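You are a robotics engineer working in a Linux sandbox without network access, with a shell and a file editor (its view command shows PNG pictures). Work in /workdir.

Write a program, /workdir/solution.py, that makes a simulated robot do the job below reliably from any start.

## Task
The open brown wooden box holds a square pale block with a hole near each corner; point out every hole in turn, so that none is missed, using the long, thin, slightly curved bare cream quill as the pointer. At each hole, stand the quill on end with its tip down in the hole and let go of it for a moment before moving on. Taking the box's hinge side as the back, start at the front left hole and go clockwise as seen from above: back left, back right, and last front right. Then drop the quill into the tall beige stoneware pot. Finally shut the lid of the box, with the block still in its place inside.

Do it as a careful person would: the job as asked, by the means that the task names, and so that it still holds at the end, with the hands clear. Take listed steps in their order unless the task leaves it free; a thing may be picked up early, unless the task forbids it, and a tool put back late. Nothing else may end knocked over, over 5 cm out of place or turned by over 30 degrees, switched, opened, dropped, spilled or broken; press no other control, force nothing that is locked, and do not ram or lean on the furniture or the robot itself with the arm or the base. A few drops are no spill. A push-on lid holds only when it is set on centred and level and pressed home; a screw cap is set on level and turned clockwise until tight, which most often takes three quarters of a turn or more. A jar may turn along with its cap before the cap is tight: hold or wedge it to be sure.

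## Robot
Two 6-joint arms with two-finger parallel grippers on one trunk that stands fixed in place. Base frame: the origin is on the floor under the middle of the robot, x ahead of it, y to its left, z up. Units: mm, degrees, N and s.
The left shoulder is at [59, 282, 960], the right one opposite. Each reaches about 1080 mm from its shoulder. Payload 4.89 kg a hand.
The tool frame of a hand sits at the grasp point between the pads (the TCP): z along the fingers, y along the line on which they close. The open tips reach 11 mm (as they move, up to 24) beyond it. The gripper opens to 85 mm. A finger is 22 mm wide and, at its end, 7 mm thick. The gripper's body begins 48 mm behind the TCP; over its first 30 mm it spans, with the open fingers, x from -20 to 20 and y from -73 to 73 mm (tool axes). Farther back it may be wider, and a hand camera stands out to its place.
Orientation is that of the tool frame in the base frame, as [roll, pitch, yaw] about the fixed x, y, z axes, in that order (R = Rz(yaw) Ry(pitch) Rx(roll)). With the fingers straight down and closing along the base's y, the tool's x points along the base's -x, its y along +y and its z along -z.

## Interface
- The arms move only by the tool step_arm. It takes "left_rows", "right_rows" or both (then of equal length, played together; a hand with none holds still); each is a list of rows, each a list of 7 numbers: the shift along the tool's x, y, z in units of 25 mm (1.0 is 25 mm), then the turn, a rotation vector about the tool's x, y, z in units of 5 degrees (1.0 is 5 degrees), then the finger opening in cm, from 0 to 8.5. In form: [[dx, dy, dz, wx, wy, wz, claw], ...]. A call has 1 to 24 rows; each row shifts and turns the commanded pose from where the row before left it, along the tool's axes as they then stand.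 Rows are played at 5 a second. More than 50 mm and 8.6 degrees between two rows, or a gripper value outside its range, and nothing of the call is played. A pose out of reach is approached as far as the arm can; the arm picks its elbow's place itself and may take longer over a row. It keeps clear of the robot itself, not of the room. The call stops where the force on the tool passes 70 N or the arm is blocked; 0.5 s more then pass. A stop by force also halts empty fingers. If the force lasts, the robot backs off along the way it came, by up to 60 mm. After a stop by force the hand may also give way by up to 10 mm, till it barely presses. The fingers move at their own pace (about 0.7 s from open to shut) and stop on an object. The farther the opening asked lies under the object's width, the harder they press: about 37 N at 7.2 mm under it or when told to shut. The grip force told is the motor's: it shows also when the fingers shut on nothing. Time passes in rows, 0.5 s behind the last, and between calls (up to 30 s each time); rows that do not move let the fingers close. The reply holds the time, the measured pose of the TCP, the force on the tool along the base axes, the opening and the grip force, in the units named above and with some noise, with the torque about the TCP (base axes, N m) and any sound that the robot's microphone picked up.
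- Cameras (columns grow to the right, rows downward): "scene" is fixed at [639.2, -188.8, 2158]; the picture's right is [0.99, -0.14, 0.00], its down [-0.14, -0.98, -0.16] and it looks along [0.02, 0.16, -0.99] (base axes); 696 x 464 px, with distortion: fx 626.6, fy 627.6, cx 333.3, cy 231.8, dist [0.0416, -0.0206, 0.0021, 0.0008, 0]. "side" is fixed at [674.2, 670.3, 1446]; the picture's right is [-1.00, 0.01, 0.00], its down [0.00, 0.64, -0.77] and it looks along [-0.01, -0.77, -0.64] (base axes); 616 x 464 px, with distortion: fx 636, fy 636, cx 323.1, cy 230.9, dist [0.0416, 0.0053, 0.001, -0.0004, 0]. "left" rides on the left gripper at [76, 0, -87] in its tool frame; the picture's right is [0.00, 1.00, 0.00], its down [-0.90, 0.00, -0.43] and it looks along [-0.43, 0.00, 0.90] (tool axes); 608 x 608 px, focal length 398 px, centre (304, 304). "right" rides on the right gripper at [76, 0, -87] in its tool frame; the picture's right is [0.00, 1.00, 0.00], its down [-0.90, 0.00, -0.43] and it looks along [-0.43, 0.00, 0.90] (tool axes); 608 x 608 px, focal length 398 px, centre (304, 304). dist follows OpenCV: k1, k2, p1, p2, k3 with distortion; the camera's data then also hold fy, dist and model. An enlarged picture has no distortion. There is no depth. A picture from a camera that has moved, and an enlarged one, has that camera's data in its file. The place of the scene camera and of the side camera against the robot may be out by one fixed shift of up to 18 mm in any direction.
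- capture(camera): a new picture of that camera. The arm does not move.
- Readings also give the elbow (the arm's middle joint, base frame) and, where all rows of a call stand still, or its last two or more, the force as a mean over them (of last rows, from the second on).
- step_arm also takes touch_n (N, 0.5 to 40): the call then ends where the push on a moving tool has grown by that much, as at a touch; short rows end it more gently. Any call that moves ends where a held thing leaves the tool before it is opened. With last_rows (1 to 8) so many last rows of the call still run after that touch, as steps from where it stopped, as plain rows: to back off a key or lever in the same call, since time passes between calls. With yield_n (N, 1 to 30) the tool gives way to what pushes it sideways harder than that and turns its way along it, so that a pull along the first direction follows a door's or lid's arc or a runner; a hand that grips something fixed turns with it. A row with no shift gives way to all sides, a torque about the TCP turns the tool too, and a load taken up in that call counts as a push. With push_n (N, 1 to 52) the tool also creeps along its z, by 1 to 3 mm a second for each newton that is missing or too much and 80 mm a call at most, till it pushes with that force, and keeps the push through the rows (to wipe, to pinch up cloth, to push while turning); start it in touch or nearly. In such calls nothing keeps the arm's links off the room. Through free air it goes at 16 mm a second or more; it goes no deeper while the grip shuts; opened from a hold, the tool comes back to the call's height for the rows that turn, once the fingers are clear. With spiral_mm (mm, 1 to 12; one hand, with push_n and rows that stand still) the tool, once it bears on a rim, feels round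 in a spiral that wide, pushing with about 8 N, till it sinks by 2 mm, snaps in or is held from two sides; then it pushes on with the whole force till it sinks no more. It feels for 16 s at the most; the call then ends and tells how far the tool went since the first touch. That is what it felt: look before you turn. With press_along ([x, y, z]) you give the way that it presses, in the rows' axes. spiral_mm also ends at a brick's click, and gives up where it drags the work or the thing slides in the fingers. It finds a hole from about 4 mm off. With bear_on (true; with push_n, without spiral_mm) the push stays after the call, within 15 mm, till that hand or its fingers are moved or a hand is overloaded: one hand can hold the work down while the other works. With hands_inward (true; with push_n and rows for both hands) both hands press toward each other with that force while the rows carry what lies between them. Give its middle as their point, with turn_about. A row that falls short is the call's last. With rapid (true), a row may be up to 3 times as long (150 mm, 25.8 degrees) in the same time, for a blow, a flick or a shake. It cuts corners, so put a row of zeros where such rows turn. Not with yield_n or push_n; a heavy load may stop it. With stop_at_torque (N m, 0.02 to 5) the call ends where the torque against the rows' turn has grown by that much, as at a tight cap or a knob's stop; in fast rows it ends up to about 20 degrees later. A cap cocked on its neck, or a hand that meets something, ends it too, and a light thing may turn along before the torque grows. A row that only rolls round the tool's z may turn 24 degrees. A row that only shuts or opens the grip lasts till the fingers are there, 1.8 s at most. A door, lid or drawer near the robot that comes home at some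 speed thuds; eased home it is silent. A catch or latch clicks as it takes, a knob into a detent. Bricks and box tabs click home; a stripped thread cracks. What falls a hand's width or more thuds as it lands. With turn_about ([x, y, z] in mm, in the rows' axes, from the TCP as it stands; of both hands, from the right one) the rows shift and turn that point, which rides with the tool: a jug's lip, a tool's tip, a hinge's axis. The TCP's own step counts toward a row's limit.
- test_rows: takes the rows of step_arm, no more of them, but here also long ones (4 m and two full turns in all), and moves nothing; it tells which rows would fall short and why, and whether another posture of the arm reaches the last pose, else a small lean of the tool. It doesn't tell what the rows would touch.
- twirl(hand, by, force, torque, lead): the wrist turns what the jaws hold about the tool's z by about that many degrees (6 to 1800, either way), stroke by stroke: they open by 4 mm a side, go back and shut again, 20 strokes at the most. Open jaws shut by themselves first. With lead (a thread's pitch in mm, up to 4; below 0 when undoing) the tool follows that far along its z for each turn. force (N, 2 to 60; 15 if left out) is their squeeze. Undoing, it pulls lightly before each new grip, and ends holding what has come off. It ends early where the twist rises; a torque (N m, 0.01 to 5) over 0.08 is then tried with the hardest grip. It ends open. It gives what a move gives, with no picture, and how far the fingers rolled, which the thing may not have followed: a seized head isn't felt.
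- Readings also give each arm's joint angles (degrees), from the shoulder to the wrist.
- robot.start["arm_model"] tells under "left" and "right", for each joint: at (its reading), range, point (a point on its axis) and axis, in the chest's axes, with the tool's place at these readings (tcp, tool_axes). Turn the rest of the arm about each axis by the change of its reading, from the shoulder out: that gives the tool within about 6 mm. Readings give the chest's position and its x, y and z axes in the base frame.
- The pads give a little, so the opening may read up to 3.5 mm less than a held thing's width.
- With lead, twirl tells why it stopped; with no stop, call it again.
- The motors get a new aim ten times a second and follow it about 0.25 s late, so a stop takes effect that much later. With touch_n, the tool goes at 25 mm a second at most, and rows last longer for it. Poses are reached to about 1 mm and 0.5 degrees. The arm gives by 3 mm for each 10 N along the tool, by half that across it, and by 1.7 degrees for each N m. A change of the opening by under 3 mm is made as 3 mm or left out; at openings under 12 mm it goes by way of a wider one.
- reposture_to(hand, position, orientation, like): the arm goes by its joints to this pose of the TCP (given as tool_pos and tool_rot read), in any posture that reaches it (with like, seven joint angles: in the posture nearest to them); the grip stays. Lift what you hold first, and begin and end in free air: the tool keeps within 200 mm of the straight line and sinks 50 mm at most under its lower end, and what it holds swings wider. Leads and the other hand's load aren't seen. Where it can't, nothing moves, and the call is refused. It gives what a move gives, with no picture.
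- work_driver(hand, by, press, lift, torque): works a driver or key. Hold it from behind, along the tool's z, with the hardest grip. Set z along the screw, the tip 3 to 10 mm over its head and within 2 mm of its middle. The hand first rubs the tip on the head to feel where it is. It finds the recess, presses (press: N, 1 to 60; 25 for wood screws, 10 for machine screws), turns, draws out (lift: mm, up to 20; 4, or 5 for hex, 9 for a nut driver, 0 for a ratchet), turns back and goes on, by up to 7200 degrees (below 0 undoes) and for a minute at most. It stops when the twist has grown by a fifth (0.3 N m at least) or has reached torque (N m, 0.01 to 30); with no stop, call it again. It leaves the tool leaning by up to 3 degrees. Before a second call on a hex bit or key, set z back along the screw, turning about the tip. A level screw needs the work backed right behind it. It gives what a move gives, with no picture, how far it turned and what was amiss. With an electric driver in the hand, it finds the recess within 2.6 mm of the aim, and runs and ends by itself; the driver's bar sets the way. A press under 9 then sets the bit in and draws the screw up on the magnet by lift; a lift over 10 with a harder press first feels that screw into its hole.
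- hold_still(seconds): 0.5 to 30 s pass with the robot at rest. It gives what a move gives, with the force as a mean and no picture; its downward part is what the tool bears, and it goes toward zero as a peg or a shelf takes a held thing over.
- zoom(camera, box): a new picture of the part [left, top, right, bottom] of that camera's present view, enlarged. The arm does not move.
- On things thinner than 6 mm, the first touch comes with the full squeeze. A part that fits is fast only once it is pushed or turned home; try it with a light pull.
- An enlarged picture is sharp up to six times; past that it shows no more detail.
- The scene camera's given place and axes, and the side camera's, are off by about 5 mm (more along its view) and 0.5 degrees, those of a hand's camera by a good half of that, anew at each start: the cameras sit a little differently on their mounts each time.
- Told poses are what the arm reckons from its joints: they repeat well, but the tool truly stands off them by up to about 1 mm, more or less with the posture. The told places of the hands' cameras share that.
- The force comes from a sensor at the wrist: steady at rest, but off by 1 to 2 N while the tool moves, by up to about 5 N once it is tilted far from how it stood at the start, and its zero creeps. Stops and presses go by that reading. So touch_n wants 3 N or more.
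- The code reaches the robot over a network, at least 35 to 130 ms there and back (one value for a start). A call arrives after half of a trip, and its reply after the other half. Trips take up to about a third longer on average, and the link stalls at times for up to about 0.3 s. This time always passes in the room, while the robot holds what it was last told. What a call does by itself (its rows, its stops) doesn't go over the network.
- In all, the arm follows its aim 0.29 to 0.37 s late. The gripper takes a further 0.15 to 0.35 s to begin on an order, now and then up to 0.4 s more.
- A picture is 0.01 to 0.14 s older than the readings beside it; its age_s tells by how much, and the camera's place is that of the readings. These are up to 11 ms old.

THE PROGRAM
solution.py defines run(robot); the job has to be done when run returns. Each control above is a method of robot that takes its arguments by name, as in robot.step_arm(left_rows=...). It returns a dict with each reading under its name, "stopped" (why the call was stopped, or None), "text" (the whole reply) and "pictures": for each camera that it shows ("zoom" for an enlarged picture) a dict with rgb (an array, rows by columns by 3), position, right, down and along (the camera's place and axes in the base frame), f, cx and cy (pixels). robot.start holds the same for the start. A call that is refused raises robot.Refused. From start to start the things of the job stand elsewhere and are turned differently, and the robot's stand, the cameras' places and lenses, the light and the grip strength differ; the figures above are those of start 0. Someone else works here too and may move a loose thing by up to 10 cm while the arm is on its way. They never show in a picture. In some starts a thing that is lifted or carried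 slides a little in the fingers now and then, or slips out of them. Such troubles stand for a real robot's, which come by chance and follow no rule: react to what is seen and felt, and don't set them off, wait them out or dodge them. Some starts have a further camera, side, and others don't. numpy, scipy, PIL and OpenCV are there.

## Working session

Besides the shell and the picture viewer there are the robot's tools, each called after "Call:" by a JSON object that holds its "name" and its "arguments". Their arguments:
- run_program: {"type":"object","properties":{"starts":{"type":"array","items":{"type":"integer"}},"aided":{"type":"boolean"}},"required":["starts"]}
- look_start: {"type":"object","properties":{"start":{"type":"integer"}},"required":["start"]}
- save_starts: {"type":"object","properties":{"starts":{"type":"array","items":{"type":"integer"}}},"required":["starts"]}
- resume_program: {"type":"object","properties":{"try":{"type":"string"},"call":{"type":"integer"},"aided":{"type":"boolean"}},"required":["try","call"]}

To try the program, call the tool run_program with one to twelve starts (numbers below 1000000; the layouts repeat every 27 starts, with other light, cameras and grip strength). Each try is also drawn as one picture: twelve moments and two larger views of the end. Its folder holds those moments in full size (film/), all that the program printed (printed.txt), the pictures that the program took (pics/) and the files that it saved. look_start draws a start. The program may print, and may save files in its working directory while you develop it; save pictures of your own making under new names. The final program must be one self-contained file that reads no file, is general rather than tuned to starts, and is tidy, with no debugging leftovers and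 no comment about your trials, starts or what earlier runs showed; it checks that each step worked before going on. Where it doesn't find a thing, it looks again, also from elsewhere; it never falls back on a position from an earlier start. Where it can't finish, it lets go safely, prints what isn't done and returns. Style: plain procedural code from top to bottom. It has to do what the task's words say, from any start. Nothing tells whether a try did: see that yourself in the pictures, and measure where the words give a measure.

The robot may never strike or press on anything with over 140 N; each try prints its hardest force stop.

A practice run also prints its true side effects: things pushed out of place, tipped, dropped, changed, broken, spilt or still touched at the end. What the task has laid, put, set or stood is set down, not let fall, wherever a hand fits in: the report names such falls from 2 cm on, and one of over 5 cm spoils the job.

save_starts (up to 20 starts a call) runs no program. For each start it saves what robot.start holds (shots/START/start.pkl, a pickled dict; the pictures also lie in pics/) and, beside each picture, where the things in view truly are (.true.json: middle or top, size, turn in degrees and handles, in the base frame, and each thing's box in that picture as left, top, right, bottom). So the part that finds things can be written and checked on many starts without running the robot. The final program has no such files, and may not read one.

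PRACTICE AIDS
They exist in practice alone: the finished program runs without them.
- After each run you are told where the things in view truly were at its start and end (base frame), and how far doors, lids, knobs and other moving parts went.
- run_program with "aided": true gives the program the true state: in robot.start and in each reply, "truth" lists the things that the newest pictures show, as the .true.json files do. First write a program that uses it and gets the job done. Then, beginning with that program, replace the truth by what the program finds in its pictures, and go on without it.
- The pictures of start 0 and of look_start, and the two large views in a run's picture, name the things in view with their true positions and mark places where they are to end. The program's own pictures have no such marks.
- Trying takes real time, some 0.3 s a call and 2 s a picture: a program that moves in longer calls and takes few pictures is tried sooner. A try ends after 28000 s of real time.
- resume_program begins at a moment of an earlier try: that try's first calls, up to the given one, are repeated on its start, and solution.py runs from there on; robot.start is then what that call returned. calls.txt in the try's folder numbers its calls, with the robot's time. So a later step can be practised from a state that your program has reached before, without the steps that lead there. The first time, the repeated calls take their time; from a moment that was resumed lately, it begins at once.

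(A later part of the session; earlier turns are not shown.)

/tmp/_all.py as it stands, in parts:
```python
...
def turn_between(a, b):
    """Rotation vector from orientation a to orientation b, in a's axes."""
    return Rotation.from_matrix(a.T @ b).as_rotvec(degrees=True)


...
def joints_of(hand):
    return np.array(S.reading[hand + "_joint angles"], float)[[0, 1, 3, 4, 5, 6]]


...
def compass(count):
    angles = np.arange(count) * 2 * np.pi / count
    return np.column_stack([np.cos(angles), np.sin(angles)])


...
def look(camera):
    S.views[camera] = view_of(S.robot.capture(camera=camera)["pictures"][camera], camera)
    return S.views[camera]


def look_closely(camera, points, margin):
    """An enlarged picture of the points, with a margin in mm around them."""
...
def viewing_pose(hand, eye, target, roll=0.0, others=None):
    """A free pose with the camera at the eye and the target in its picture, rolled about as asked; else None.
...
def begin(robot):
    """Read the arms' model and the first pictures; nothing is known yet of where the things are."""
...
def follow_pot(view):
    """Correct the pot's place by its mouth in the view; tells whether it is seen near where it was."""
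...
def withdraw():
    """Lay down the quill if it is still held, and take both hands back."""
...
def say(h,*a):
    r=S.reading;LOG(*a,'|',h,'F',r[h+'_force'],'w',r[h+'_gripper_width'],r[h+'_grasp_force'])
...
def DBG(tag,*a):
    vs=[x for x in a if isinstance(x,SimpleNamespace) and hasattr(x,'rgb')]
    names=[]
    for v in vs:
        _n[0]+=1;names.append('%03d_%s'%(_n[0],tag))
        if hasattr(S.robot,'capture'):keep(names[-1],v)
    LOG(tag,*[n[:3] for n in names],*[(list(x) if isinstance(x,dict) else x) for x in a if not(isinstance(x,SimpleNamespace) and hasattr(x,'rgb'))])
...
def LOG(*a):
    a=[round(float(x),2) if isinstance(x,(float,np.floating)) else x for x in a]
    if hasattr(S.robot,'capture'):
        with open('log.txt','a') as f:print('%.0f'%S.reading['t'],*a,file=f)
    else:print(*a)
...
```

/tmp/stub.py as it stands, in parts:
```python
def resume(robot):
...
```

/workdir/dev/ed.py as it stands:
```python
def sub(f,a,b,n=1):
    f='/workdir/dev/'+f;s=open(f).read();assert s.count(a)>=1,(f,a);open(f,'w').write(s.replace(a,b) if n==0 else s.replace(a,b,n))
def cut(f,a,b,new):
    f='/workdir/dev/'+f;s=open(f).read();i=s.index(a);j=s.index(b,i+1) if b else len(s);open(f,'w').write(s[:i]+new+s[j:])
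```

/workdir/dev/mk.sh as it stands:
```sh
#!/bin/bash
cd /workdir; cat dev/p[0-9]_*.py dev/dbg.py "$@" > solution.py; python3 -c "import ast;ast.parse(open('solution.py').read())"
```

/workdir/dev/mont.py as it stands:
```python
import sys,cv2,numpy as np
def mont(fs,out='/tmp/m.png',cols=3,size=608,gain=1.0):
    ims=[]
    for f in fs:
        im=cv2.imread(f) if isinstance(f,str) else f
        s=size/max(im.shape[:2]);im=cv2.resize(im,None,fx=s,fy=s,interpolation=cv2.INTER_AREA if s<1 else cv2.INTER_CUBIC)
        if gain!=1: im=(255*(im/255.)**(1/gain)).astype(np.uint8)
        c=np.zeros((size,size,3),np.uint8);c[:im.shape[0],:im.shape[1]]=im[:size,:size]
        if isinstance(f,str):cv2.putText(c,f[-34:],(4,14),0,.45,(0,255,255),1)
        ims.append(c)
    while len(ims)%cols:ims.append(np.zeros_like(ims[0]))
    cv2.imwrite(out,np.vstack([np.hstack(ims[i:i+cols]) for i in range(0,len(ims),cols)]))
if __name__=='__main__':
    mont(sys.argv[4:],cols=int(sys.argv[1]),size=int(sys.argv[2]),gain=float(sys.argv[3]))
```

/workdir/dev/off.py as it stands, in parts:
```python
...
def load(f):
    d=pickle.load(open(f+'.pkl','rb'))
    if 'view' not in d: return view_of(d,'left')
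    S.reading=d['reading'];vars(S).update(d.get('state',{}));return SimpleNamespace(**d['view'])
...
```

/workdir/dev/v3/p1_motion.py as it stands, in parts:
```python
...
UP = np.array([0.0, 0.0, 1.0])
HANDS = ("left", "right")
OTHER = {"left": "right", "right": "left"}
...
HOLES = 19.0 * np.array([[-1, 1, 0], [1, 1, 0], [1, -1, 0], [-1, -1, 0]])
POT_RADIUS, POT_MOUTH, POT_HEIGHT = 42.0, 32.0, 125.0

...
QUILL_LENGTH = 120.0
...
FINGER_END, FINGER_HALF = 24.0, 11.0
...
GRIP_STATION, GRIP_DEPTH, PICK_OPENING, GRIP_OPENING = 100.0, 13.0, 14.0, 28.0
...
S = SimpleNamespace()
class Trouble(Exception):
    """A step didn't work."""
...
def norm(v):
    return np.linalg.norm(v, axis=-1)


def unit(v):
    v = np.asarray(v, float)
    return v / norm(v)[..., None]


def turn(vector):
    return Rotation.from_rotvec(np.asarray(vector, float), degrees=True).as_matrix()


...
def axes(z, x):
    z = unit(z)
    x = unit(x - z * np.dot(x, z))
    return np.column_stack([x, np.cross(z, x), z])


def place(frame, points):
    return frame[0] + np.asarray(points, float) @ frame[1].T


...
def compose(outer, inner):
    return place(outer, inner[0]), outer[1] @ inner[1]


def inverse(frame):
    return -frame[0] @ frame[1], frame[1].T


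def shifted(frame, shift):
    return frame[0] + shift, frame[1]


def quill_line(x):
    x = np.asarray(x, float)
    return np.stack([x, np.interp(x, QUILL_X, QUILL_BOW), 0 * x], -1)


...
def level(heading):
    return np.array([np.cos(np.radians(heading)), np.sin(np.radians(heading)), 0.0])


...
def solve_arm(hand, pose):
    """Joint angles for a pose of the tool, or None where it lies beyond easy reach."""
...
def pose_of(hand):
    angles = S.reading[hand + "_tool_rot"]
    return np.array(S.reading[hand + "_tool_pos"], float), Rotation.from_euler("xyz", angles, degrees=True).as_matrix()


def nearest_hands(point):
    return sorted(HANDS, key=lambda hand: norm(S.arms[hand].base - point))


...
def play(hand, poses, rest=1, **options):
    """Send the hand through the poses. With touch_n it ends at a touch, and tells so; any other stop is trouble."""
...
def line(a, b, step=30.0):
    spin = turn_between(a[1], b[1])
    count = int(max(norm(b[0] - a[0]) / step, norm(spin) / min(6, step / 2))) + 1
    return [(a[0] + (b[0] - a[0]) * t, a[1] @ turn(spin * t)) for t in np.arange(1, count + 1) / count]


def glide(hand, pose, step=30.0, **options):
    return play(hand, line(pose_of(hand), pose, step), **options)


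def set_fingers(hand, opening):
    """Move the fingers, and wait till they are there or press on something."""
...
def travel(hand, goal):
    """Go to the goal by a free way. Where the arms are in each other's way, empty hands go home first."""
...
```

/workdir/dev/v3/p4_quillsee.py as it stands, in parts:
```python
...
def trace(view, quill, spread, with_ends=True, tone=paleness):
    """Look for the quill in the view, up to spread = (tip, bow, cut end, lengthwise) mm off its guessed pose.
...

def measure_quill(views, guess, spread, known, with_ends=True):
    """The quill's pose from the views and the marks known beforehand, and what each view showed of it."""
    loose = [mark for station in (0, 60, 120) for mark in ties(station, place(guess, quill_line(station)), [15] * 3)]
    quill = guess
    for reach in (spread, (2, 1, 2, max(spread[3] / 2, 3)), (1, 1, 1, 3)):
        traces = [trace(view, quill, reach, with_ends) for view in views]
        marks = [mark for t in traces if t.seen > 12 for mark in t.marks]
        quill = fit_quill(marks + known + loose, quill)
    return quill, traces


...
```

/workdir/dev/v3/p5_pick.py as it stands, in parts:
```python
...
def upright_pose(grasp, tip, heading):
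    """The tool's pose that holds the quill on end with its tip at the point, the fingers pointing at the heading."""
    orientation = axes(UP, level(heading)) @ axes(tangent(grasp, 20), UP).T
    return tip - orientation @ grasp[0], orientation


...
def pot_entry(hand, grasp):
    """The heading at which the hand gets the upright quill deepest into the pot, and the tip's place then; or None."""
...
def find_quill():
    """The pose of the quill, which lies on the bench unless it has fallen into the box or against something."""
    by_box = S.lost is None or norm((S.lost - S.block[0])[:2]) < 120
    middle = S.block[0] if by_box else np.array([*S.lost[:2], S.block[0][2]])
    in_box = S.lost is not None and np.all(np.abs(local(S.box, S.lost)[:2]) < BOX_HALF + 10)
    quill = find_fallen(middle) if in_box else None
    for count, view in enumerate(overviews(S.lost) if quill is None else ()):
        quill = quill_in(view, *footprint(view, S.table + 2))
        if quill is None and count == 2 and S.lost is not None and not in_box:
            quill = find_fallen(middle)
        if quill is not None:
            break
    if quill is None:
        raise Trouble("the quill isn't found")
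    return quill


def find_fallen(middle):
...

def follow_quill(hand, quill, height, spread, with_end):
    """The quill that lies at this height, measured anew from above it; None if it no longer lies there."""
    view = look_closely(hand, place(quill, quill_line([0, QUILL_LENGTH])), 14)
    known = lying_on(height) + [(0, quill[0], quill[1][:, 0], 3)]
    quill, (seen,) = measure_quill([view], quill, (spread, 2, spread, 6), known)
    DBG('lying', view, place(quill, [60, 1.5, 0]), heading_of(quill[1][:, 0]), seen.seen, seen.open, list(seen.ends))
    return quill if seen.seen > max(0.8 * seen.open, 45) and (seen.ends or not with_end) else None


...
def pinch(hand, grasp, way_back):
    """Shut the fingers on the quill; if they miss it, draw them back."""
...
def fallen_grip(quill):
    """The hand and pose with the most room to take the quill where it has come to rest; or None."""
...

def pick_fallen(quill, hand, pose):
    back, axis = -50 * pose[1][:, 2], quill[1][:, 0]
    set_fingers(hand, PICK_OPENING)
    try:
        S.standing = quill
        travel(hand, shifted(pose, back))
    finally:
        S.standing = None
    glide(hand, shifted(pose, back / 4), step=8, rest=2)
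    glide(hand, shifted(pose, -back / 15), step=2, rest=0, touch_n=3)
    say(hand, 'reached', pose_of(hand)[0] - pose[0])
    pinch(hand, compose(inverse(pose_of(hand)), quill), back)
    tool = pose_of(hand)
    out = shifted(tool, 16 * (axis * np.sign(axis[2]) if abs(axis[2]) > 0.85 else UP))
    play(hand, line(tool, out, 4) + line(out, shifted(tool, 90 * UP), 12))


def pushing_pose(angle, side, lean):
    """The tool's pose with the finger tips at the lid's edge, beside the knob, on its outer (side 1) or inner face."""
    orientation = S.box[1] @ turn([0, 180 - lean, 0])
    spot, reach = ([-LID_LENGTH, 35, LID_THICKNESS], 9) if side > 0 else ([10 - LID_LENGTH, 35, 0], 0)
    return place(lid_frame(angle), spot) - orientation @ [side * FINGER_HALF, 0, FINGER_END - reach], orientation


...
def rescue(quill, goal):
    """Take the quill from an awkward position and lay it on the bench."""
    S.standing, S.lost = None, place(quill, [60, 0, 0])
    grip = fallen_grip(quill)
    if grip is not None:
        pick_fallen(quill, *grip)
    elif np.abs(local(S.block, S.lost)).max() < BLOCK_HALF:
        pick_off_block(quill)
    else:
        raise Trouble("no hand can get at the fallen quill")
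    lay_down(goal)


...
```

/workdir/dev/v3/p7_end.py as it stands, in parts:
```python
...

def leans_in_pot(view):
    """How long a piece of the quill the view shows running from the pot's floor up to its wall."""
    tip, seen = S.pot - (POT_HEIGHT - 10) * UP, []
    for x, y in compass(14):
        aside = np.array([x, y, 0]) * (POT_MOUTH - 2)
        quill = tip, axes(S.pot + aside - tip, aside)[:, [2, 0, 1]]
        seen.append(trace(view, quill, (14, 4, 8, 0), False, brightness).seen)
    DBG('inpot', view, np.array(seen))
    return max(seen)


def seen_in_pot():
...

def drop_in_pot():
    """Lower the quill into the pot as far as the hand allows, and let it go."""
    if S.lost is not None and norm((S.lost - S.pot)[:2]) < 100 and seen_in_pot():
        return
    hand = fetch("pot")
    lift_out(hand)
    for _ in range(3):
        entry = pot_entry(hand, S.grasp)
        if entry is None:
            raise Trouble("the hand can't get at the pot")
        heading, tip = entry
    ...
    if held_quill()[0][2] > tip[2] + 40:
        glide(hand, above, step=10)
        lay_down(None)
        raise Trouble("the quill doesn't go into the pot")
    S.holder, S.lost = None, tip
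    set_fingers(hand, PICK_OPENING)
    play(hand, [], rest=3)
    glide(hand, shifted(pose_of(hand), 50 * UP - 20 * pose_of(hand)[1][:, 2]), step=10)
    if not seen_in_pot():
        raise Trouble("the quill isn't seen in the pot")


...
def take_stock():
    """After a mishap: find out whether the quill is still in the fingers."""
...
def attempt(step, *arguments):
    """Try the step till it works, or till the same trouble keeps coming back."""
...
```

View /tmp/m.png

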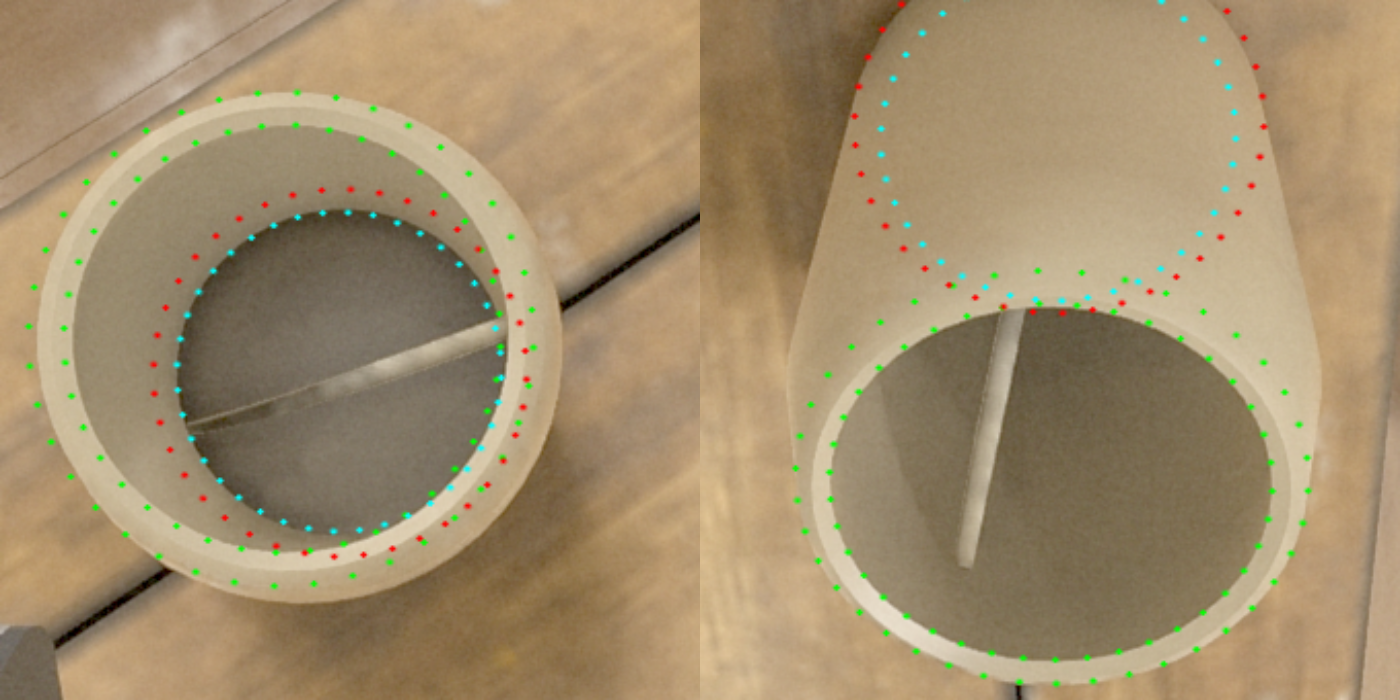

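```bash
cd /workdir; cat > /tmp/e.py <<'E'
exec(open('/workdir/dev/ed.py').read())
sub('p1_motion.py','POT_RADIUS, POT_MOUTH, POT_HEIGHT = 42.0, 32.0, 125.0','POT_RADIUS, POT_MOUTH, POT_HEIGHT, POT_FLOOR = 42.0, 32.0, 125.0, 5.0')
sub('p4_quillsee.py','def measure_quill(views, guess, spread, known, with_ends=True):','def measure_quill(views, guess, spread, known, with_ends=True, tone=paleness):')
sub('p4_quillsee.py','traces = [trace(view, quill, reach, with_ends) for view in views]','traces = [trace(view, quill, reach, with_ends, tone) for view in views]')
open('/workdir/dev/p4_quillsee.py','a').write('''

def leaning_in_pot(views):
    """The quill's pose if the views show it running from the pot's floor up to its wall; else None."""
    floor, guesses = S.pot - (POT_HEIGHT - POT_FLOOR - 1) * UP, []
    for heading, span in itertools.product(range(0, 360, 24), (POT_MOUTH, 2 * POT_MOUTH)):
        along = span * level(heading) + np.sqrt(QUILL_LENGTH ** 2 - span ** 2) * UP
        guesses.append((floor + (POT_MOUTH - span) * level(heading), axes(along, level(heading))[:, [2, 0, 1]]))
    spread = 12, 4, 8, 0
    guess = max(guesses, key=lambda guess: sum(trace(view, guess, spread, False, brightness).seen for view in views))
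    quill, traces = measure_quill(views, guess, spread, [(0, floor, UP, 0.3)], False, brightness)
    DBG('inpot', *views, *(place(quill, quill_line([0, 120])) - [*S.pot[:2], S.table]), [(float(t.seen), float(t.open)) for t in traces])
    return quill if sum(t.seen > 70 for t in traces) >= 2 else None
''')
cut('p7_end.py','def leans_in_pot','def drop_in_pot','')
sub('p7_end.py','if S.lost is not None and norm((S.lost - S.pot)[:2]) < 100 and seen_in_pot():','if find_in_pot() is not None:')
sub('p7_end.py','if not seen_in_pot():','if find_in_pot() is None:')
sub('p5_pick.py','''    """The pose of the quill, which lies on the bench unless it has fallen into the box or against something."""''','''    """The pose of the quill, which lies on the bench unless it has fallen into or against something."""''')
sub('p5_pick.py','quill = find_fallen(middle) if in_box else None','quill = (find_fallen(middle) if in_box else None) or find_in_pot()')
sub('p5_pick.py','def follow_quill(','''def find_in_pot():
    """The quill's pose if it left the fingers near the pot and is seen inside; else None."""
    if S.lost is None or norm((S.lost - S.pot)[:2]) > 130:
        return None
    for hand in sorted(HANDS, key=lambda hand: norm(pose_of(hand)[0] - S.pot)):
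        poses = [viewing_pose(hand, S.pot + [*offset, 240], S.pot) for offset in -35 * compass(3)]
        poses, views = [pose for pose in poses if pose is not None], []
        if len(poses) < 2:
            continue
        if norm(pose_of(OTHER[hand])[0] - S.pot) < 150:
            travel(OTHER[hand], S.home[OTHER[hand]])
        set_fingers(hand, 85)
        for pose in poses:
            travel(hand, pose)
            follow_pot(look(hand))
            views.append(look_closely(hand, S.pot, 50))
        quill = leaning_in_pot(views)
        if quill is not None:
            return quill
    return None


def follow_quill(''')
cut('p5_pick.py','def pick_fallen','def pushing_pose','''def reach_for(quill, hand, pose):
    """Bring the fingers to the pose along their length, gently, and pinch the quill."""
    back = -50 * pose[1][:, 2]
    set_fingers(hand, PICK_OPENING)
    try:
        S.standing = quill
        travel(hand, shifted(pose, back))
    finally:
        S.standing = None
    glide(hand, shifted(pose, back / 4), step=8, rest=2)
    glide(hand, shifted(pose, -back / 15), step=2, rest=0, touch_n=3)
    say(hand, 'reached', pose_of(hand)[0] - pose[0])
    pinch(hand, compose(inverse(pose_of(hand)), quill), back)


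def pick_fallen(quill, hand, pose):
    reach_for(quill, hand, pose)
    tool, axis = pose_of(hand), quill[1][:, 0]
    out = shifted(tool, 16 * (axis * np.sign(axis[2]) if abs(axis[2]) > 0.85 else UP))
    play(hand, line(tool, out, 4) + line(out, shifted(tool, 90 * UP), 12))


def pick_out_of_pot(quill):
    """Reach in through the pot's mouth for the quill's upper end, tip it away from the wall and lift it out."""
    outward, points = unit(quill[1][:, 0] * [1, 1, 0]), place(quill, quill_line(np.arange(QUILL_LENGTH)))
    orientation = axes(0.3 * outward - UP, -outward)
    pose = points[np.abs(S.pot[2] - 37 - points[:, 2]).argmin()] - FINGER_END * orientation[:, 2], orientation
    lean = turn(8 * np.cross(outward, UP))
    tipped = quill[0] + lean @ (pose[0] - quill[0]), lean @ orientation
    out = shifted(tipped, 8 * outward + (POT_HEIGHT + 10) * UP)
    hands = [hand for hand in nearest_hands(S.pot) if all(solve_arm(hand, step) is not None for step in (pose, tipped, out))]
    if not hands:
        raise Trouble("no hand can get at the quill in the pot")
    reach_for(quill, hands[0], pose)
    play(hands[0], line(pose_of(hands[0]), tipped, 3) + line(tipped, out, 10))


''')
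sub('p5_pick.py','''    grip = fallen_grip(quill)
    if grip is not None:
        pick_fallen(quill, *grip)
''','''    in_pot = norm((S.lost - S.pot)[:2]) < POT_MOUTH and quill[0][2] < S.pot[2] - 50
    grip = None if in_pot else fallen_grip(quill)
    if in_pot:
        pick_out_of_pot(quill)
    elif grip is not None:
        pick_fallen(quill, *grip)
''')
E
python3 /tmp/e.py
python3 dev/stub.py 4021 runs/057_start4021/029_trouble.pkl > /tmp/stub21.py
cat > /tmp/x.py <<'E'

def run(robot):
    resume(robot)
    S.opening['left']=1.0
    take_stock()
    attempt(point_out,0)
    print('ok')
E
bash dev/mk.sh /tmp/stub21.py /tmp/x.py
```

```text
(no output)
```

Call:
{"name": "resume_program", "arguments": {"try": "057_start4021", "call": 79, "aided": true}}

```text
start 4021: the program ran to its end; ended at 358 s after 116 calls; force stops 0; side effects: none; picture: runs/059_start4021/film.png
truly, at the start (base frame, mm): curved long quill middle [689.0, -204.0, 762.0], turned -173.0 degrees; first jig hole top [761.0, 219.0, 771.0], turned -90.0 degrees; third jig hole top [799.0, 219.0, 771.0], turned -90.0 degrees; fourth jig hole top [799.0, 181.0, 771.0], turned -90.0 degrees; second jig hole top [761.0, 181.0, 771.0], turned -90.0 degrees; stoneware feather pot middle [675.0, -120.0, 822.0], turned 76.0 degrees; chair box lid middle [832.0, 200.0, 882.0], turned to 92.1 degrees (shut 0.0, open 105.0)
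truly, at the end (base frame, mm): curved long quill middle [746.0, 215.0, 829.0], turned -156.0 degrees; first jig hole top [760.0, 219.0, 771.0], turned -90.0 degrees; third jig hole top [798.0, 219.0, 771.0], turned -90.0 degrees; fourth jig hole top [798.0, 181.0, 771.0], turned -90.0 degrees; second jig hole top [760.0, 181.0, 771.0], turned -90.0 degrees; stoneware feather pot middle [677.0, -120.0, 822.0], turned 78.0 degrees; chair box lid middle [832.0, 200.0, 882.0], turned to 92.2 degrees (shut 0.0, open 105.0); wooden chair box middle [780.0, 200.0, 795.0], turned -90.0 degrees; four-hole leg jig middle [779.0, 200.0, 774.0], turned -90.0 degrees; plywood gluing jig middle [945.0, 435.0, 765.0], turned -90.0 degrees; pencil middle [975.0, 325.0, 764.0], turned 3.0 degrees; dark grey feather middle [932.0, 40.0, 763.0], turned 65.0 degrees; thick quill rail middle [981.0, 85.0, 762.0], turned -112.0 degrees; small spotted feather middle [1010.0, 75.0, 763.0], turned 6.0 degrees; pointed clear quill tube middle [1040.0, 118.0, 762.0], turned -92.0 degrees; wooden seat blank middle [1020.0, 540.0, 761.0], turned -82.0 degrees
truly, parts that move: chair box lid turns from 0 (shut) to 105 (open) degrees: 92.1 at the start, 92.1 to 92.2 on the way, 92.2 at the end
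Trouble: the fingers missed the quill
Trouble: the fingers missed the quill
ok
```

```bash
cd /workdir; cut -c1-200 runs/059_start4021/log.txt | head -48; cd runs/059_start4021; python3 ../../dev/mont.py 4 400 0.7 $(ls *inpot.png | head -3) $(ls *trouble.png | head -5)
```

```text
169 pot 001 [[ 675.25 -119.1   884.36]] [ 674.38 -120.22  884.36]
174 pot 002 [[ 675.63 -119.34  884.36]] [ 675.25 -119.1   884.36]
177 pot 003 [[ 675.67 -119.29  884.36]] [ 675.63 -119.34  884.36]
177 inpot 004 005 006 [ -5.17 -32.06   6.01] [ 16.76  34.91 103.14] [(102.5, 104.5), (91.0, 104.5), (95.0, 103.5)]
198 reached [ 3.52 -4.72 32.42] | right F [-0.5, 0.9, 3.7] w 14.5 0.1
206 TROUBLE point_out the fingers missed the quill
206 trouble 007
206 trouble 008
206 TRUTH ([680.0, -122.0, 814.0], -107.0, 105)
212 pot 009 [[ 675.92 -119.31  884.36]] [ 675.67 -119.29  884.36]
214 pot 010 [[ 675.7  -119.47  884.36]] [ 675.92 -119.31  884.36]
215 pot 011 [[ 675.71 -119.22  884.36]] [ 675.7  -119.47  884.36]
215 inpot 012 013 014 [ -5.14 -35.66   6.01] [ 12.41  33.89 102.21] [(101.5, 108.5), (83.5, 109.0), (101.5, 107.5)]
230 reached [-0.23 -0.6  -1.26] | right F [-1.0, -0.3, 0.0] w 13.7 0.1
233 pinched | right F [1.0, 1.1, 0.4] w 3.6 18.4
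247 laid [ 0.04 -0.58  0.61] [738.89 -59.74 765.34] | right F [-1.3, 0.2, -0.3] w 3.6 17.6
257 over 015
257 ident 016 [750.04 -86.31 761.26] -71.59 86.0 110.0 [] 0.28
257 ident 017 [740.55 -59.64 761.26] -68.41 81.5 81.5 [0.01] 0.17
257 ident 018 [ 917.   -218.    761.26] 128.0 0.0 0.0 [] False
257 ident 019 [867.26 192.04 761.26] 87.55 74.5 115.5 [] 0.71
274 over 020
274 ident 021 [739.11 -59.59 761.27] -68.77 116.0 116.0 [0.42 0.18] 0.16
274 grip left (20, 0, 0)
284 lying 022 [740.52 -59.85 761.27] -68.54 116.0 116.0 [120.0, 0.0]
286 lying 023 [741.16 -60.47 761.27] -68.56 116.0 116.0 [120.0, 0.0]
302 TROUBLE point_out the fingers missed the quill
302 trouble 024
302 trouble 025
302 TRUTH ([739.0, -60.0, 762.0], -71.0, 180)
306 over 026
306 ident 027 [902.95 -13.13 761.25] 72.87 113.0 116.0 [0.04] 0.58
309 over 028
309 ident 029 [738.79 -59.96 761.26] -68.5 116.0 116.0 [0.07 0.03] 0.15
309 grip right (116, 40, 0)
314 lying 030 [739.59 -58.96 761.27] -68.37 116.0 116.0 [120.0, 0.0]
315 lying 031 [739.9  -58.93 761.29] -68.39 116.0 116.0 [120.0, 0.0]
323 pinched | right F [-1.0, 0.2, 2.5] w 2.3 16.0
341 grasp 032 033 moved [-0.13  2.98  0.62] pinch [-6.22  1.58 26.38] [(95.0, 97.0), (76.0, 109.5)]
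341 tips [-1.59  0.  ]
345 grasp 034 035 moved [0.19 0.29 0.02] pinch [-6.65  1.53 25.52] [(81.0, 83.0), (89.5, 107.0)]
351 in 0 0,0 [ 0.73  0.57 -8.66] | right F [-2.0, 1.9, -2.2] w 2.1 15.8
358 stand 036 037 [  3.71  -0.01 -11.59] [-0.29 -0.08  0.95] [(60.5, 60.5, [120.0]), (99.0, 107.5, [120.0])]
```

View /tmp/m.png

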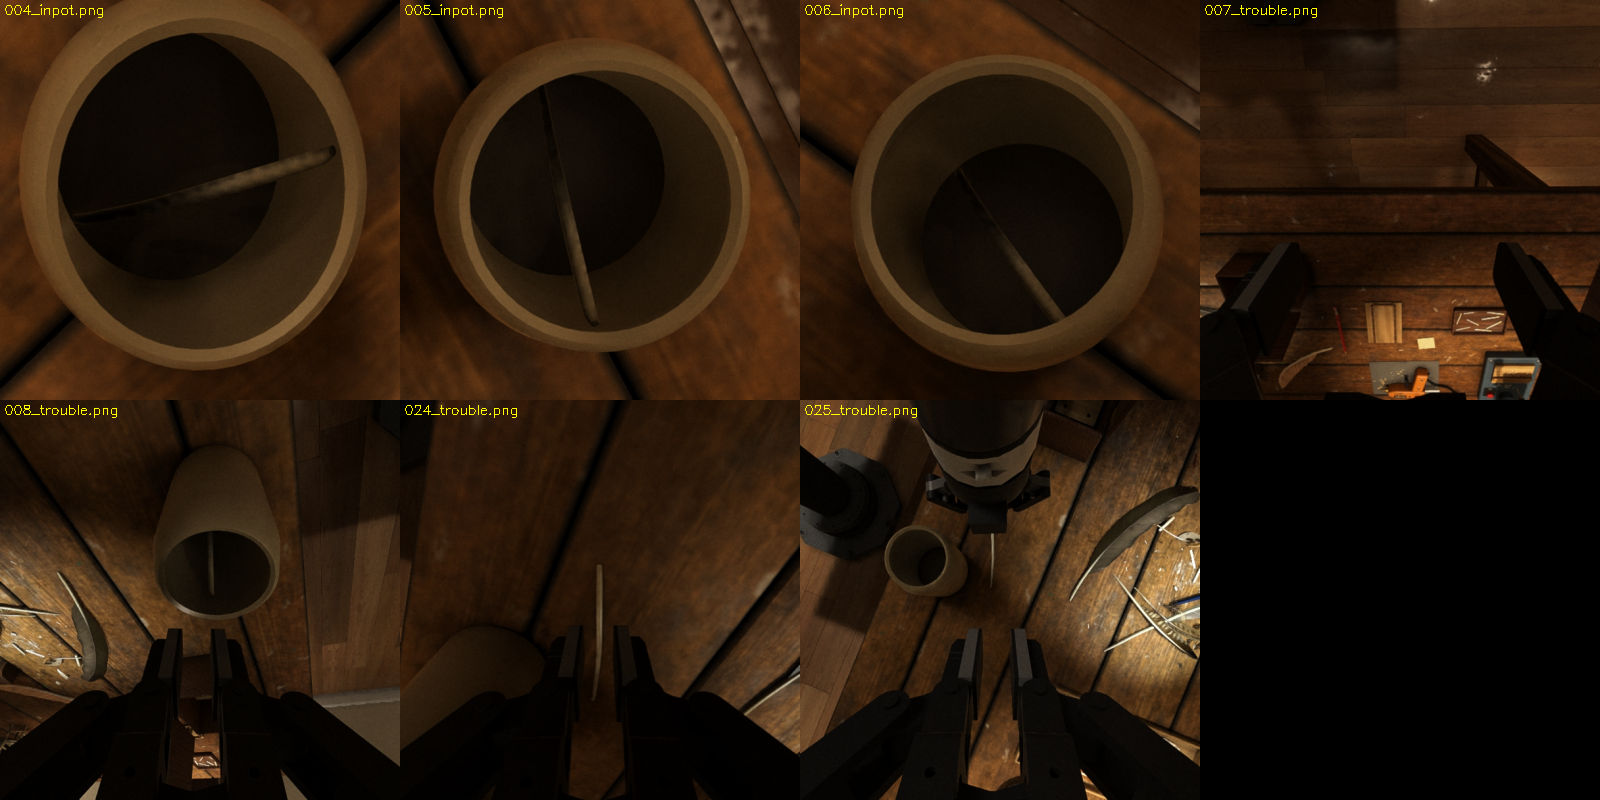

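```bash
cd /workdir; cat > /tmp/x.py <<'E'

_play=play
def play(hand,poses,rest=1,**o):
    try:
        return _play(hand,poses,rest,**o)
    finally:
        p=pose_of(hand)
        LOG('  play',hand,len(poses),o,'err',(p[0]-poses[-1][0]) if len(poses) else '', round(float(norm(turn_between(p[1],poses[-1][1]))),1) if len(poses) else '',S.reading[hand+'_force'],S.reading[hand+'_gripper_width'],joints_of(hand).round(),S.reading['stopped'])
def run(robot):
    resume(robot)
    S.opening['left']=1.0
    take_stock()
    attempt(point_out,0)
    print('ok')
E
bash dev/mk.sh /tmp/stub21.py /tmp/x.py
```

```text
(no output)
```

Call:
{"name": "resume_program", "arguments": {"try": "057_start4021", "call": 79}}

```text
start 4021: the program ran to its end; ended at 437 s after 167 calls; force stops 0; side effects: none; picture: runs/060_start4021/film.png
truly, at the start (base frame, mm): curved long quill middle [689.0, -204.0, 762.0], turned -173.0 degrees; first jig hole top [761.0, 219.0, 771.0], turned -90.0 degrees; third jig hole top [799.0, 219.0, 771.0], turned -90.0 degrees; fourth jig hole top [799.0, 181.0, 771.0], turned -90.0 degrees; second jig hole top [761.0, 181.0, 771.0], turned -90.0 degrees; stoneware feather pot middle [675.0, -120.0, 822.0], turned 76.0 degrees; chair box lid middle [832.0, 200.0, 882.0], turned to 92.1 degrees (shut 0.0, open 105.0)
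truly, at the end (base frame, mm): curved long quill middle [748.0, 214.0, 829.0], turned -154.0 degrees; first jig hole top [761.0, 220.0, 771.0], turned -90.0 degrees; third jig hole top [799.0, 220.0, 771.0], turned -90.0 degrees; fourth jig hole top [799.0, 182.0, 771.0], turned -90.0 degrees; second jig hole top [761.0, 182.0, 771.0], turned -90.0 degrees; stoneware feather pot middle [675.0, -120.0, 822.0], turned 76.0 degrees; chair box lid middle [832.0, 200.0, 882.0], turned to 92.4 degrees (shut 0.0, open 105.0); wooden chair box middle [780.0, 200.0, 795.0], turned -90.0 degrees; four-hole leg jig middle [780.0, 201.0, 774.0], turned -90.0 degrees; dark grey feather middle [932.0, 40.0, 763.0], turned 65.0 degrees; plywood gluing jig middle [945.0, 435.0, 765.0], turned -90.0 degrees; pencil middle [975.0, 325.0, 764.0], turned 3.0 degrees; thick quill rail middle [981.0, 85.0, 762.0], turned -112.0 degrees; small spotted feather middle [1010.0, 75.0, 763.0], turned 6.0 degrees; pointed clear quill tube middle [1040.0, 118.0, 762.0], turned -92.0 degrees; thin clear quill tube middle [1042.0, 49.0, 761.0], turned -54.0 degrees
truly, parts that move: chair box lid turns from 0 (shut) to 105 (open) degrees: 92.1 at the start, 92.1 to 92.4 on the way, 92.4 at the end
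Trouble: the quill has left the fingers
ok
```

```bash
cd /workdir; cut -c1-170 runs/060_start4021/log.txt | head -34; sed -n 80,125p runs/059_start4021/calls.txt | tr '\n' ';'; python3 - <<'E'
import pickle
d=pickle.load(open('/workdir/shots/4021/start.pkl','rb'));print(d['arm_model']['right']['range'])
for n in ('007','008'):
    r=pickle.load(open('/workdir/runs/059_start4021/%s_trouble.pkl'%n,'rb'))['reading'];print({k:v for k,v in r.items() if 'right' in k and 'truth' not in k})
E
```

```text
160   play left 0 {} err   [0.7, 0.2, 0.3] 0.0 [ 34.  35.  81. 144. 104. -93.] None
161   play left 3 {} err [-0.2  0.3 -0.9] 0.1 [0.7, 0.4, 0.2] 0.0 [ 34.  33.  78. 139. 104. -93.] None
163   play left 0 {} err   [0.5, 0.5, 0.2] 14.1 [ 34.  33.  78. 139. 104. -93.] None
166   play left 0 {} err   [0.5, 0.5, 0.3] 85.3 [ 34.  33.  78. 139. 104. -93.] None
170   play left 15 {} err [-0.18  0.22  0.73] 0.1 [-0.5, -0.1, 0.5] 85.3 [35. 60. 15. 80. 95. -6.] None
170 pot 001 [[ 675.34 -118.98  884.36]] [ 674.38 -120.22  884.36]
174   play left 16 {} err [ 0.61  0.03 -0.06] 0.1 [-0.3, -0.5, 0.3] 85.3 [24. 54. 30. 76. 69. 87.] None
174 pot 002 [[ 675.44 -119.28  884.36]] [ 675.34 -118.98  884.36]
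176   play left 7 {} err [-0.24  0.2  -0.36] 0.3 [0.1, -1.0, 0.3] 85.3 [20. 59. 21. 63. 61. 51.] None
176 pot 003 [[ 675.53 -119.2   884.36]] [ 675.44 -119.28  884.36]
176 inpot 004 005 006 [ -4.45 -30.36   6.01] [ 16.54  34.37 104.86] [(101.5, 104.0), (89.5, 104.0), (98.5, 103.0)]
183   play right 0 {} err   [-0.1, 0.3, -0.2] 14.5 [-27. -14. 104.  90.  90. -27.] None
188   play left 23 {} err [ 0.6  0.2 -2.1] 0.5 [0.6, -0.4, 0.1] 85.3 [-27. -13. 104.  90.  90. -27.] None
193   play right 17 {} err [0.44 0.53 0.31] 0.0 [0.0, 0.6, -0.6] 14.5 [  9.  27.  94. 129.  75. -62.] None
195   play right 5 {} err [-0.29 -0.12 -0.07] 0.1 [-0.7, 0.1, -0.5] 14.1 [ 10.  31.  94. 133.  75. -61.] None
197   play right 8 {'touch_n': 3} err [-0.99 -0.95  2.6 ] 0.1 [-0.7, -0.2, 0.0] 14.5 [ 11.  32.  95. 135.  75. -60.] stopped in row 8 (right hand): the force on the tool 
197 reached [-0.69 -0.04 -0.59] | right F [-0.7, -0.2, 0.0] w 14.5 0.1
199   play right 0 {} err   [0.0, 0.5, 0.1] 3.1 [ 11.  32.  95. 135.  75. -60.] None
201   play right 0 {} err   [-0.1, 0.4, 0.0] 3.1 [ 11.  32.  95. 135.  75. -60.] None
201 pinched | right F [-0.1, 0.4, 0.0] w 3.1 17.6
206   play right 20 {} err [-0.02 -0.44 -0.32] 0.5 [0.2, 0.9, -1.1] 3.1 [  7.  21.  91. 123.  68. -63.] None
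212   play right 24 {} err [ 0.95 -0.54 -0.06] 0.3 [-1.5, 0.4, -0.9] 3.1 [ 33.  56.  59. 106. 128. -77.] None
214   play right 5 {} err [ 0.05  0.06 -0.06] 0.4 [-2.1, 0.3, -0.7] 3.1 [ 33.  59.  60. 111. 128. -77.] None
216   play right 9 {'touch_n': 3} err [0.25 0.26 4.44] 0.3 [-1.9, 0.2, -1.1] 3.1 [ 33.  59.  60. 110. 128. -77.] stopped in row 6 (right hand): the force on the tool chan
216 laid [0.25 0.26 0.44] [742.63 -56.8  764.98] | right F [-1.9, 0.2, -1.1] w 3.1 17.5
218   play right 0 {} err   [-1.9, 0.0, -0.6] 14.1 [ 33.  59.  60. 110. 128. -77.] None
220   play right 4 {} err [ 0.35 -0.04  0.24] 0.2 [-2.1, 0.4, -1.4] 14.1 [ 33.  55.  58. 105. 128. -77.] None
227   play right 26 {} err [ 0.2 -1.  -2.5] 0.1 [0.2, 0.1, 0.3] 14.1 [-27. -14. 104.  91.  90. -27.] None
231   play left 18 {} err [ 0.09 -0.43 -0.68] 0.2 [-0.9, 0.0, -0.7] 85.3 [ 22.  42.  46.  88. 116. -90.] None
231 over 007
231 ident 008 [747.04 -60.26 761.26] -68.75 116.0 116.0 [0.24 0.09] 0.13
231 grip left (20, 0, 0)
235   play left 0 {} err   [-0.9, 0.1, -0.3] 13.7 [ 22.  42.  46.  88. 116. -90.] None
238   play left 9 {} err [-0.38  0.56  0.34] 0.1 [0.1, 0.1, 0.8] 13.7 [ 24.  50.  60. 110.  90. -42.] None
80 158.3 s hold_still;81 158.4 s capture;82 158.5 s capture;83 159.8 s step_arm;84 161.3 s step_arm;85 163.2 s step_arm;86 165.4 s step_arm;87 169.3 s step_arm;88 169.4 s capture;89 169.6 s zoom;90 174.0 s step_arm;91 174.1 s capture;92 174.2 s zoom;93 176.6 s step_arm;94 176.6 s capture;95 176.8 s zoom;96 183.2 s step_arm;97 188.7 s step_arm;98 190.4 s step_arm;99 194.7 s step_arm;100 196.7 s step_arm;101 197.8 s step_arm;102 199.8 s step_arm;103 201.3 s step_arm;104 203.6 s step_arm;105 206.0 s step_arm;106 206.1 s capture;107 206.2 s capture;108 206.3 s capture;109 208.8 s step_arm;110 211.7 s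 step_arm;111 211.7 s capture;112 211.9 s zoom;113 213.6 s step_arm;114 213.7 s capture;115 213.8 s zoom;116 215.3 s step_arm;117 215.4 s capture;118 215.6 s zoom;119 221.9 s step_arm;120 225.2 s step_arm;121 227.3 s step_arm;122 229.7 s step_arm;123 231.5 s step_arm;124 233.0 s step_arm;125 237.9 s step_arm;[[-170.0, 170.0], [-95.0, 112.0], [0.0, 0.0], [2.0, 164.0], [-66.0, 273.0], [-170.0, 170.0], [-175.0, 175.0]]
{'right_tool_pos': [685.2, -121.9, 950.0], 'right_tool_rot': [-177.8, 18.6, -107.8], 'right_force': [0.5, 1.1, -0.9], 'right_mean force': [0.38, 0.91, -0.85], 'right_moment': [-0.11, 0.04, -0.02], 'right_gripper_width': 14.1, 'right_grasp_force': 0.1, 'right_joint angles': [8.8, 24.6, 0.0, 93.6, 128.8, 74.5, -61.6], 'right_elbow': [234.1, -386.0, 1345.9], "right joints allow a turn about the tool's z of": [230.0, -110.0]}
{'right_tool_pos': [685.2, -121.9, 950.0], 'right_tool_rot': [-177.8, 18.6, -107.8], 'right_force': [0.5, 1.1, -0.9], 'right_mean force': [0.38, 0.91, -0.85], 'right_moment': [-0.11, 0.04, -0.02], 'right_gripper_width': 14.1, 'right_grasp_force': 0.1, 'right_joint angles': [8.8, 24.6, 0.0, 93.6, 128.8, 74.5, -61.6], 'right_elbow': [234.1, -386.0, 1345.9], "right joints allow a turn about the tool's z of": [230.0, -110.0]}
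```

```bash
cd /workdir; cut -c1-170 runs/060_start4021/log.txt | sed -n 35,60p; awk '$2>283 && $2<303' runs/059_start4021/calls.txt | tr '\n' ';'; grep -h "missed" runs/0[45]*/printed.txt | wc -l; grep -l "missed" runs/0[45]*/printed.txt | head -20
```

```text
238 lying 009 [747.49 -59.99 761.27] -68.67 116.0 116.0 [120.0, 0.0]
240   play left 3 {} err [-0.07  0.31 -0.16] 0.2 [-0.2, -0.1, 0.9] 13.7 [ 24.  54.  63. 116.  90. -42.] None
240 lying 010 [747.54 -60.31 761.28] -68.69 116.0 116.0 [120.0, 0.0]
241   play left 1 {} err [-0.14 -0.57 -0.16] 0.2 [-0.2, 0.0, 0.5] 13.7 [ 24.  54.  63. 117.  90. -42.] None
243   play left 9 {'touch_n': 3} err [0.16 0.43 5.34] 0.4 [-0.6, -0.2, 1.1] 13.7 [ 24.  54.  63. 118.  90. -42.] stopped in row 7 (left hand): the force on the tool chang
244   play left 1 {} err [0.  0.  1.2] 0.0 [-0.8, 0.4, 2.5] 13.7 [ 24.  54.  63. 118.  90. -42.] None
246   play left 0 {} err   [1.2, 0.3, 3.0] 4.4 [ 24.  54.  63. 118.  90. -42.] None
248   play left 0 {} err   [1.2, 0.3, 3.0] 4.4 [ 24.  54.  63. 118.  90. -42.] None
248 pinched | left F [1.2, 0.3, 3.0] w 4.4 19.4
250   play left 7 {} err [-0.24 -0.47 -0.86] 0.5 [-0.1, -0.2, 0.1] 4.4 [ 24.  50.  60. 110.  90. -42.] None
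252   play left 4 {} err [ 0.5  -0.32 -0.77] 0.3 [-0.1, 0.2, 0.4] 4.4 [ 24.  54.  56. 110.  90. -22.] None
254   play left 5 {} err [-0.3  -0.12  0.83] 0.4 [0.0, -0.2, 0.7] 4.4 [ 24.  57.  57. 114.  90. -22.] None
256   play left 10 {'touch_n': 3} err [-0.   -0.12  5.23] 0.3 [-0.3, -0.2, 0.9] 4.4 [ 24.  57.  58. 115.  90. -22.] stopped in row 8 (left hand): the force on the tool ch
256 laid [-0.   -0.12  1.23] [776.19 -61.18 762.6 ] | left F [-0.3, -0.2, 0.9] w 4.4 18.8
258   play left 0 {} err   [-0.2, -0.3, 0.0] 14.1 [ 24.  57.  58. 115.  90. -22.] None
260   play left 4 {} err [-0.3  -0.42 -0.37] 0.3 [0.0, -0.3, -0.1] 14.1 [ 24.  54.  55. 109.  90. -22.] None
263   play left 12 {} err [ 0.99 -0.73  1.02] 0.5 [-0.5, -0.1, -0.8] 14.1 [ 22.  42.  46.  88. 116. -90.] None
263 over 011
263 ident 012 [902.82 -13.91 761.26] 72.72 114.5 116.0 [0.05] 0.6
263 ident 013 [893.03 -50.98 761.25] 77.67 83.0 84.5 [] 0.32
263 ident 014 [864.94 187.21 761.29] 89.93 92.0 116.0 [3.7  0.09] 0.83
269   play right 17 {} err [-0.59  0.37  0.42] 0.3 [0.5, 0.4, 0.0] 14.1 [ 2. 42. 44. 77. 66. 68.] None
269 over 015
269 ident 016 [774.46 -59.71 761.26] -48.24 116.0 116.0 [0.22 0.09] 0.09
269 grip right (100.0, 20, 0)
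274   play right 8 {} err [0.36 0.05 0.72] 0.3 [0.4, 0.1, 0.6] 14.1 [ 9. 55. 49. 94. 72. 59.] None
147 284.3 s step_arm;148 284.4 s zoom;149 285.9 s step_arm;150 286.0 s zoom;151 287.4 s step_arm;152 289.5 s step_arm;153 290.4 s step_arm;154 296.6 s step_arm;155 298.1 s step_arm;156 299.8 s step_arm;157 302.5 s step_arm;158 302.6 s capture;159 302.7 s capture;160 302.7 s capture;2
runs/059_start4021/printed.txt
```

```bash
cd /workdir; cat > /tmp/e.py <<'E'
exec(open('/workdir/dev/ed.py').read())
sub('p5_pick.py','''    glide(hand, shifted(pose, back / 4), step=8, rest=2)
    glide(hand, shifted(pose, -back / 15), step=2, rest=0, touch_n=3)
''','''    glide(hand, shifted(pose, -back / 15), step=2.4, rest=0, touch_n=3.5)
''')
sub('p5_pick.py','''    outward, points = unit(quill[1][:, 0] * [1, 1, 0]), place(quill, quill_line(np.arange(QUILL_LENGTH)))
    orientation = axes(0.3 * outward - UP, -outward)
    pose = points[np.abs(S.pot[2] - 37 - points[:, 2]).argmin()] - FINGER_END * orientation[:, 2], orientation
''','''    points = place(quill, quill_line(np.arange(85, 104)))
    point = points[np.abs(norm((points - S.pot)[:, :2]) - 20).argmin()]
    outward = unit(quill[1][:, 0] * [1, 1, 0])
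    orientation = axes(0.3 * outward - UP, -outward)
    pose = point - FINGER_END * orientation[:, 2], orientation
''')
E
python3 /tmp/e.py
cat > /tmp/x.py <<'E'

def run(robot):
    begin(robot)
    attempt(find_box);attempt(find_pot)
    rng=np.random.default_rng(int(abs(S.pot[0]*1000))%100000)
    for k in range(3):
      try:
        hand=attempt(fetch,'pot')
        heading,tip=pot_entry(hand,S.grasp)
        travel(hand,upright_pose(S.grasp,S.pot+35*UP,heading))
        off=level(rng.uniform(0,360))*(0 if k==0 else 22)
        glide(hand,upright_pose(S.grasp,S.pot+off+(-95 if k==0 else rng.uniform(-70,0))*UP,heading),step=8,touch_n=4)
        S.holder=None;S.lost=S.pot+[30,30,0]
        set_fingers(hand,PICK_OPENING);glide(hand,shifted(pose_of(hand),70*UP))
        LOG('=== dropped',k)
        hand=attempt(fetch,'pot')
        LOG('=== fetched',k,S.pot)
      except Trouble as t:
        print('FAILED',k,t);break
    withdraw()
E
bash dev/mk.sh /tmp/x.py
```

```text
(no output)
```

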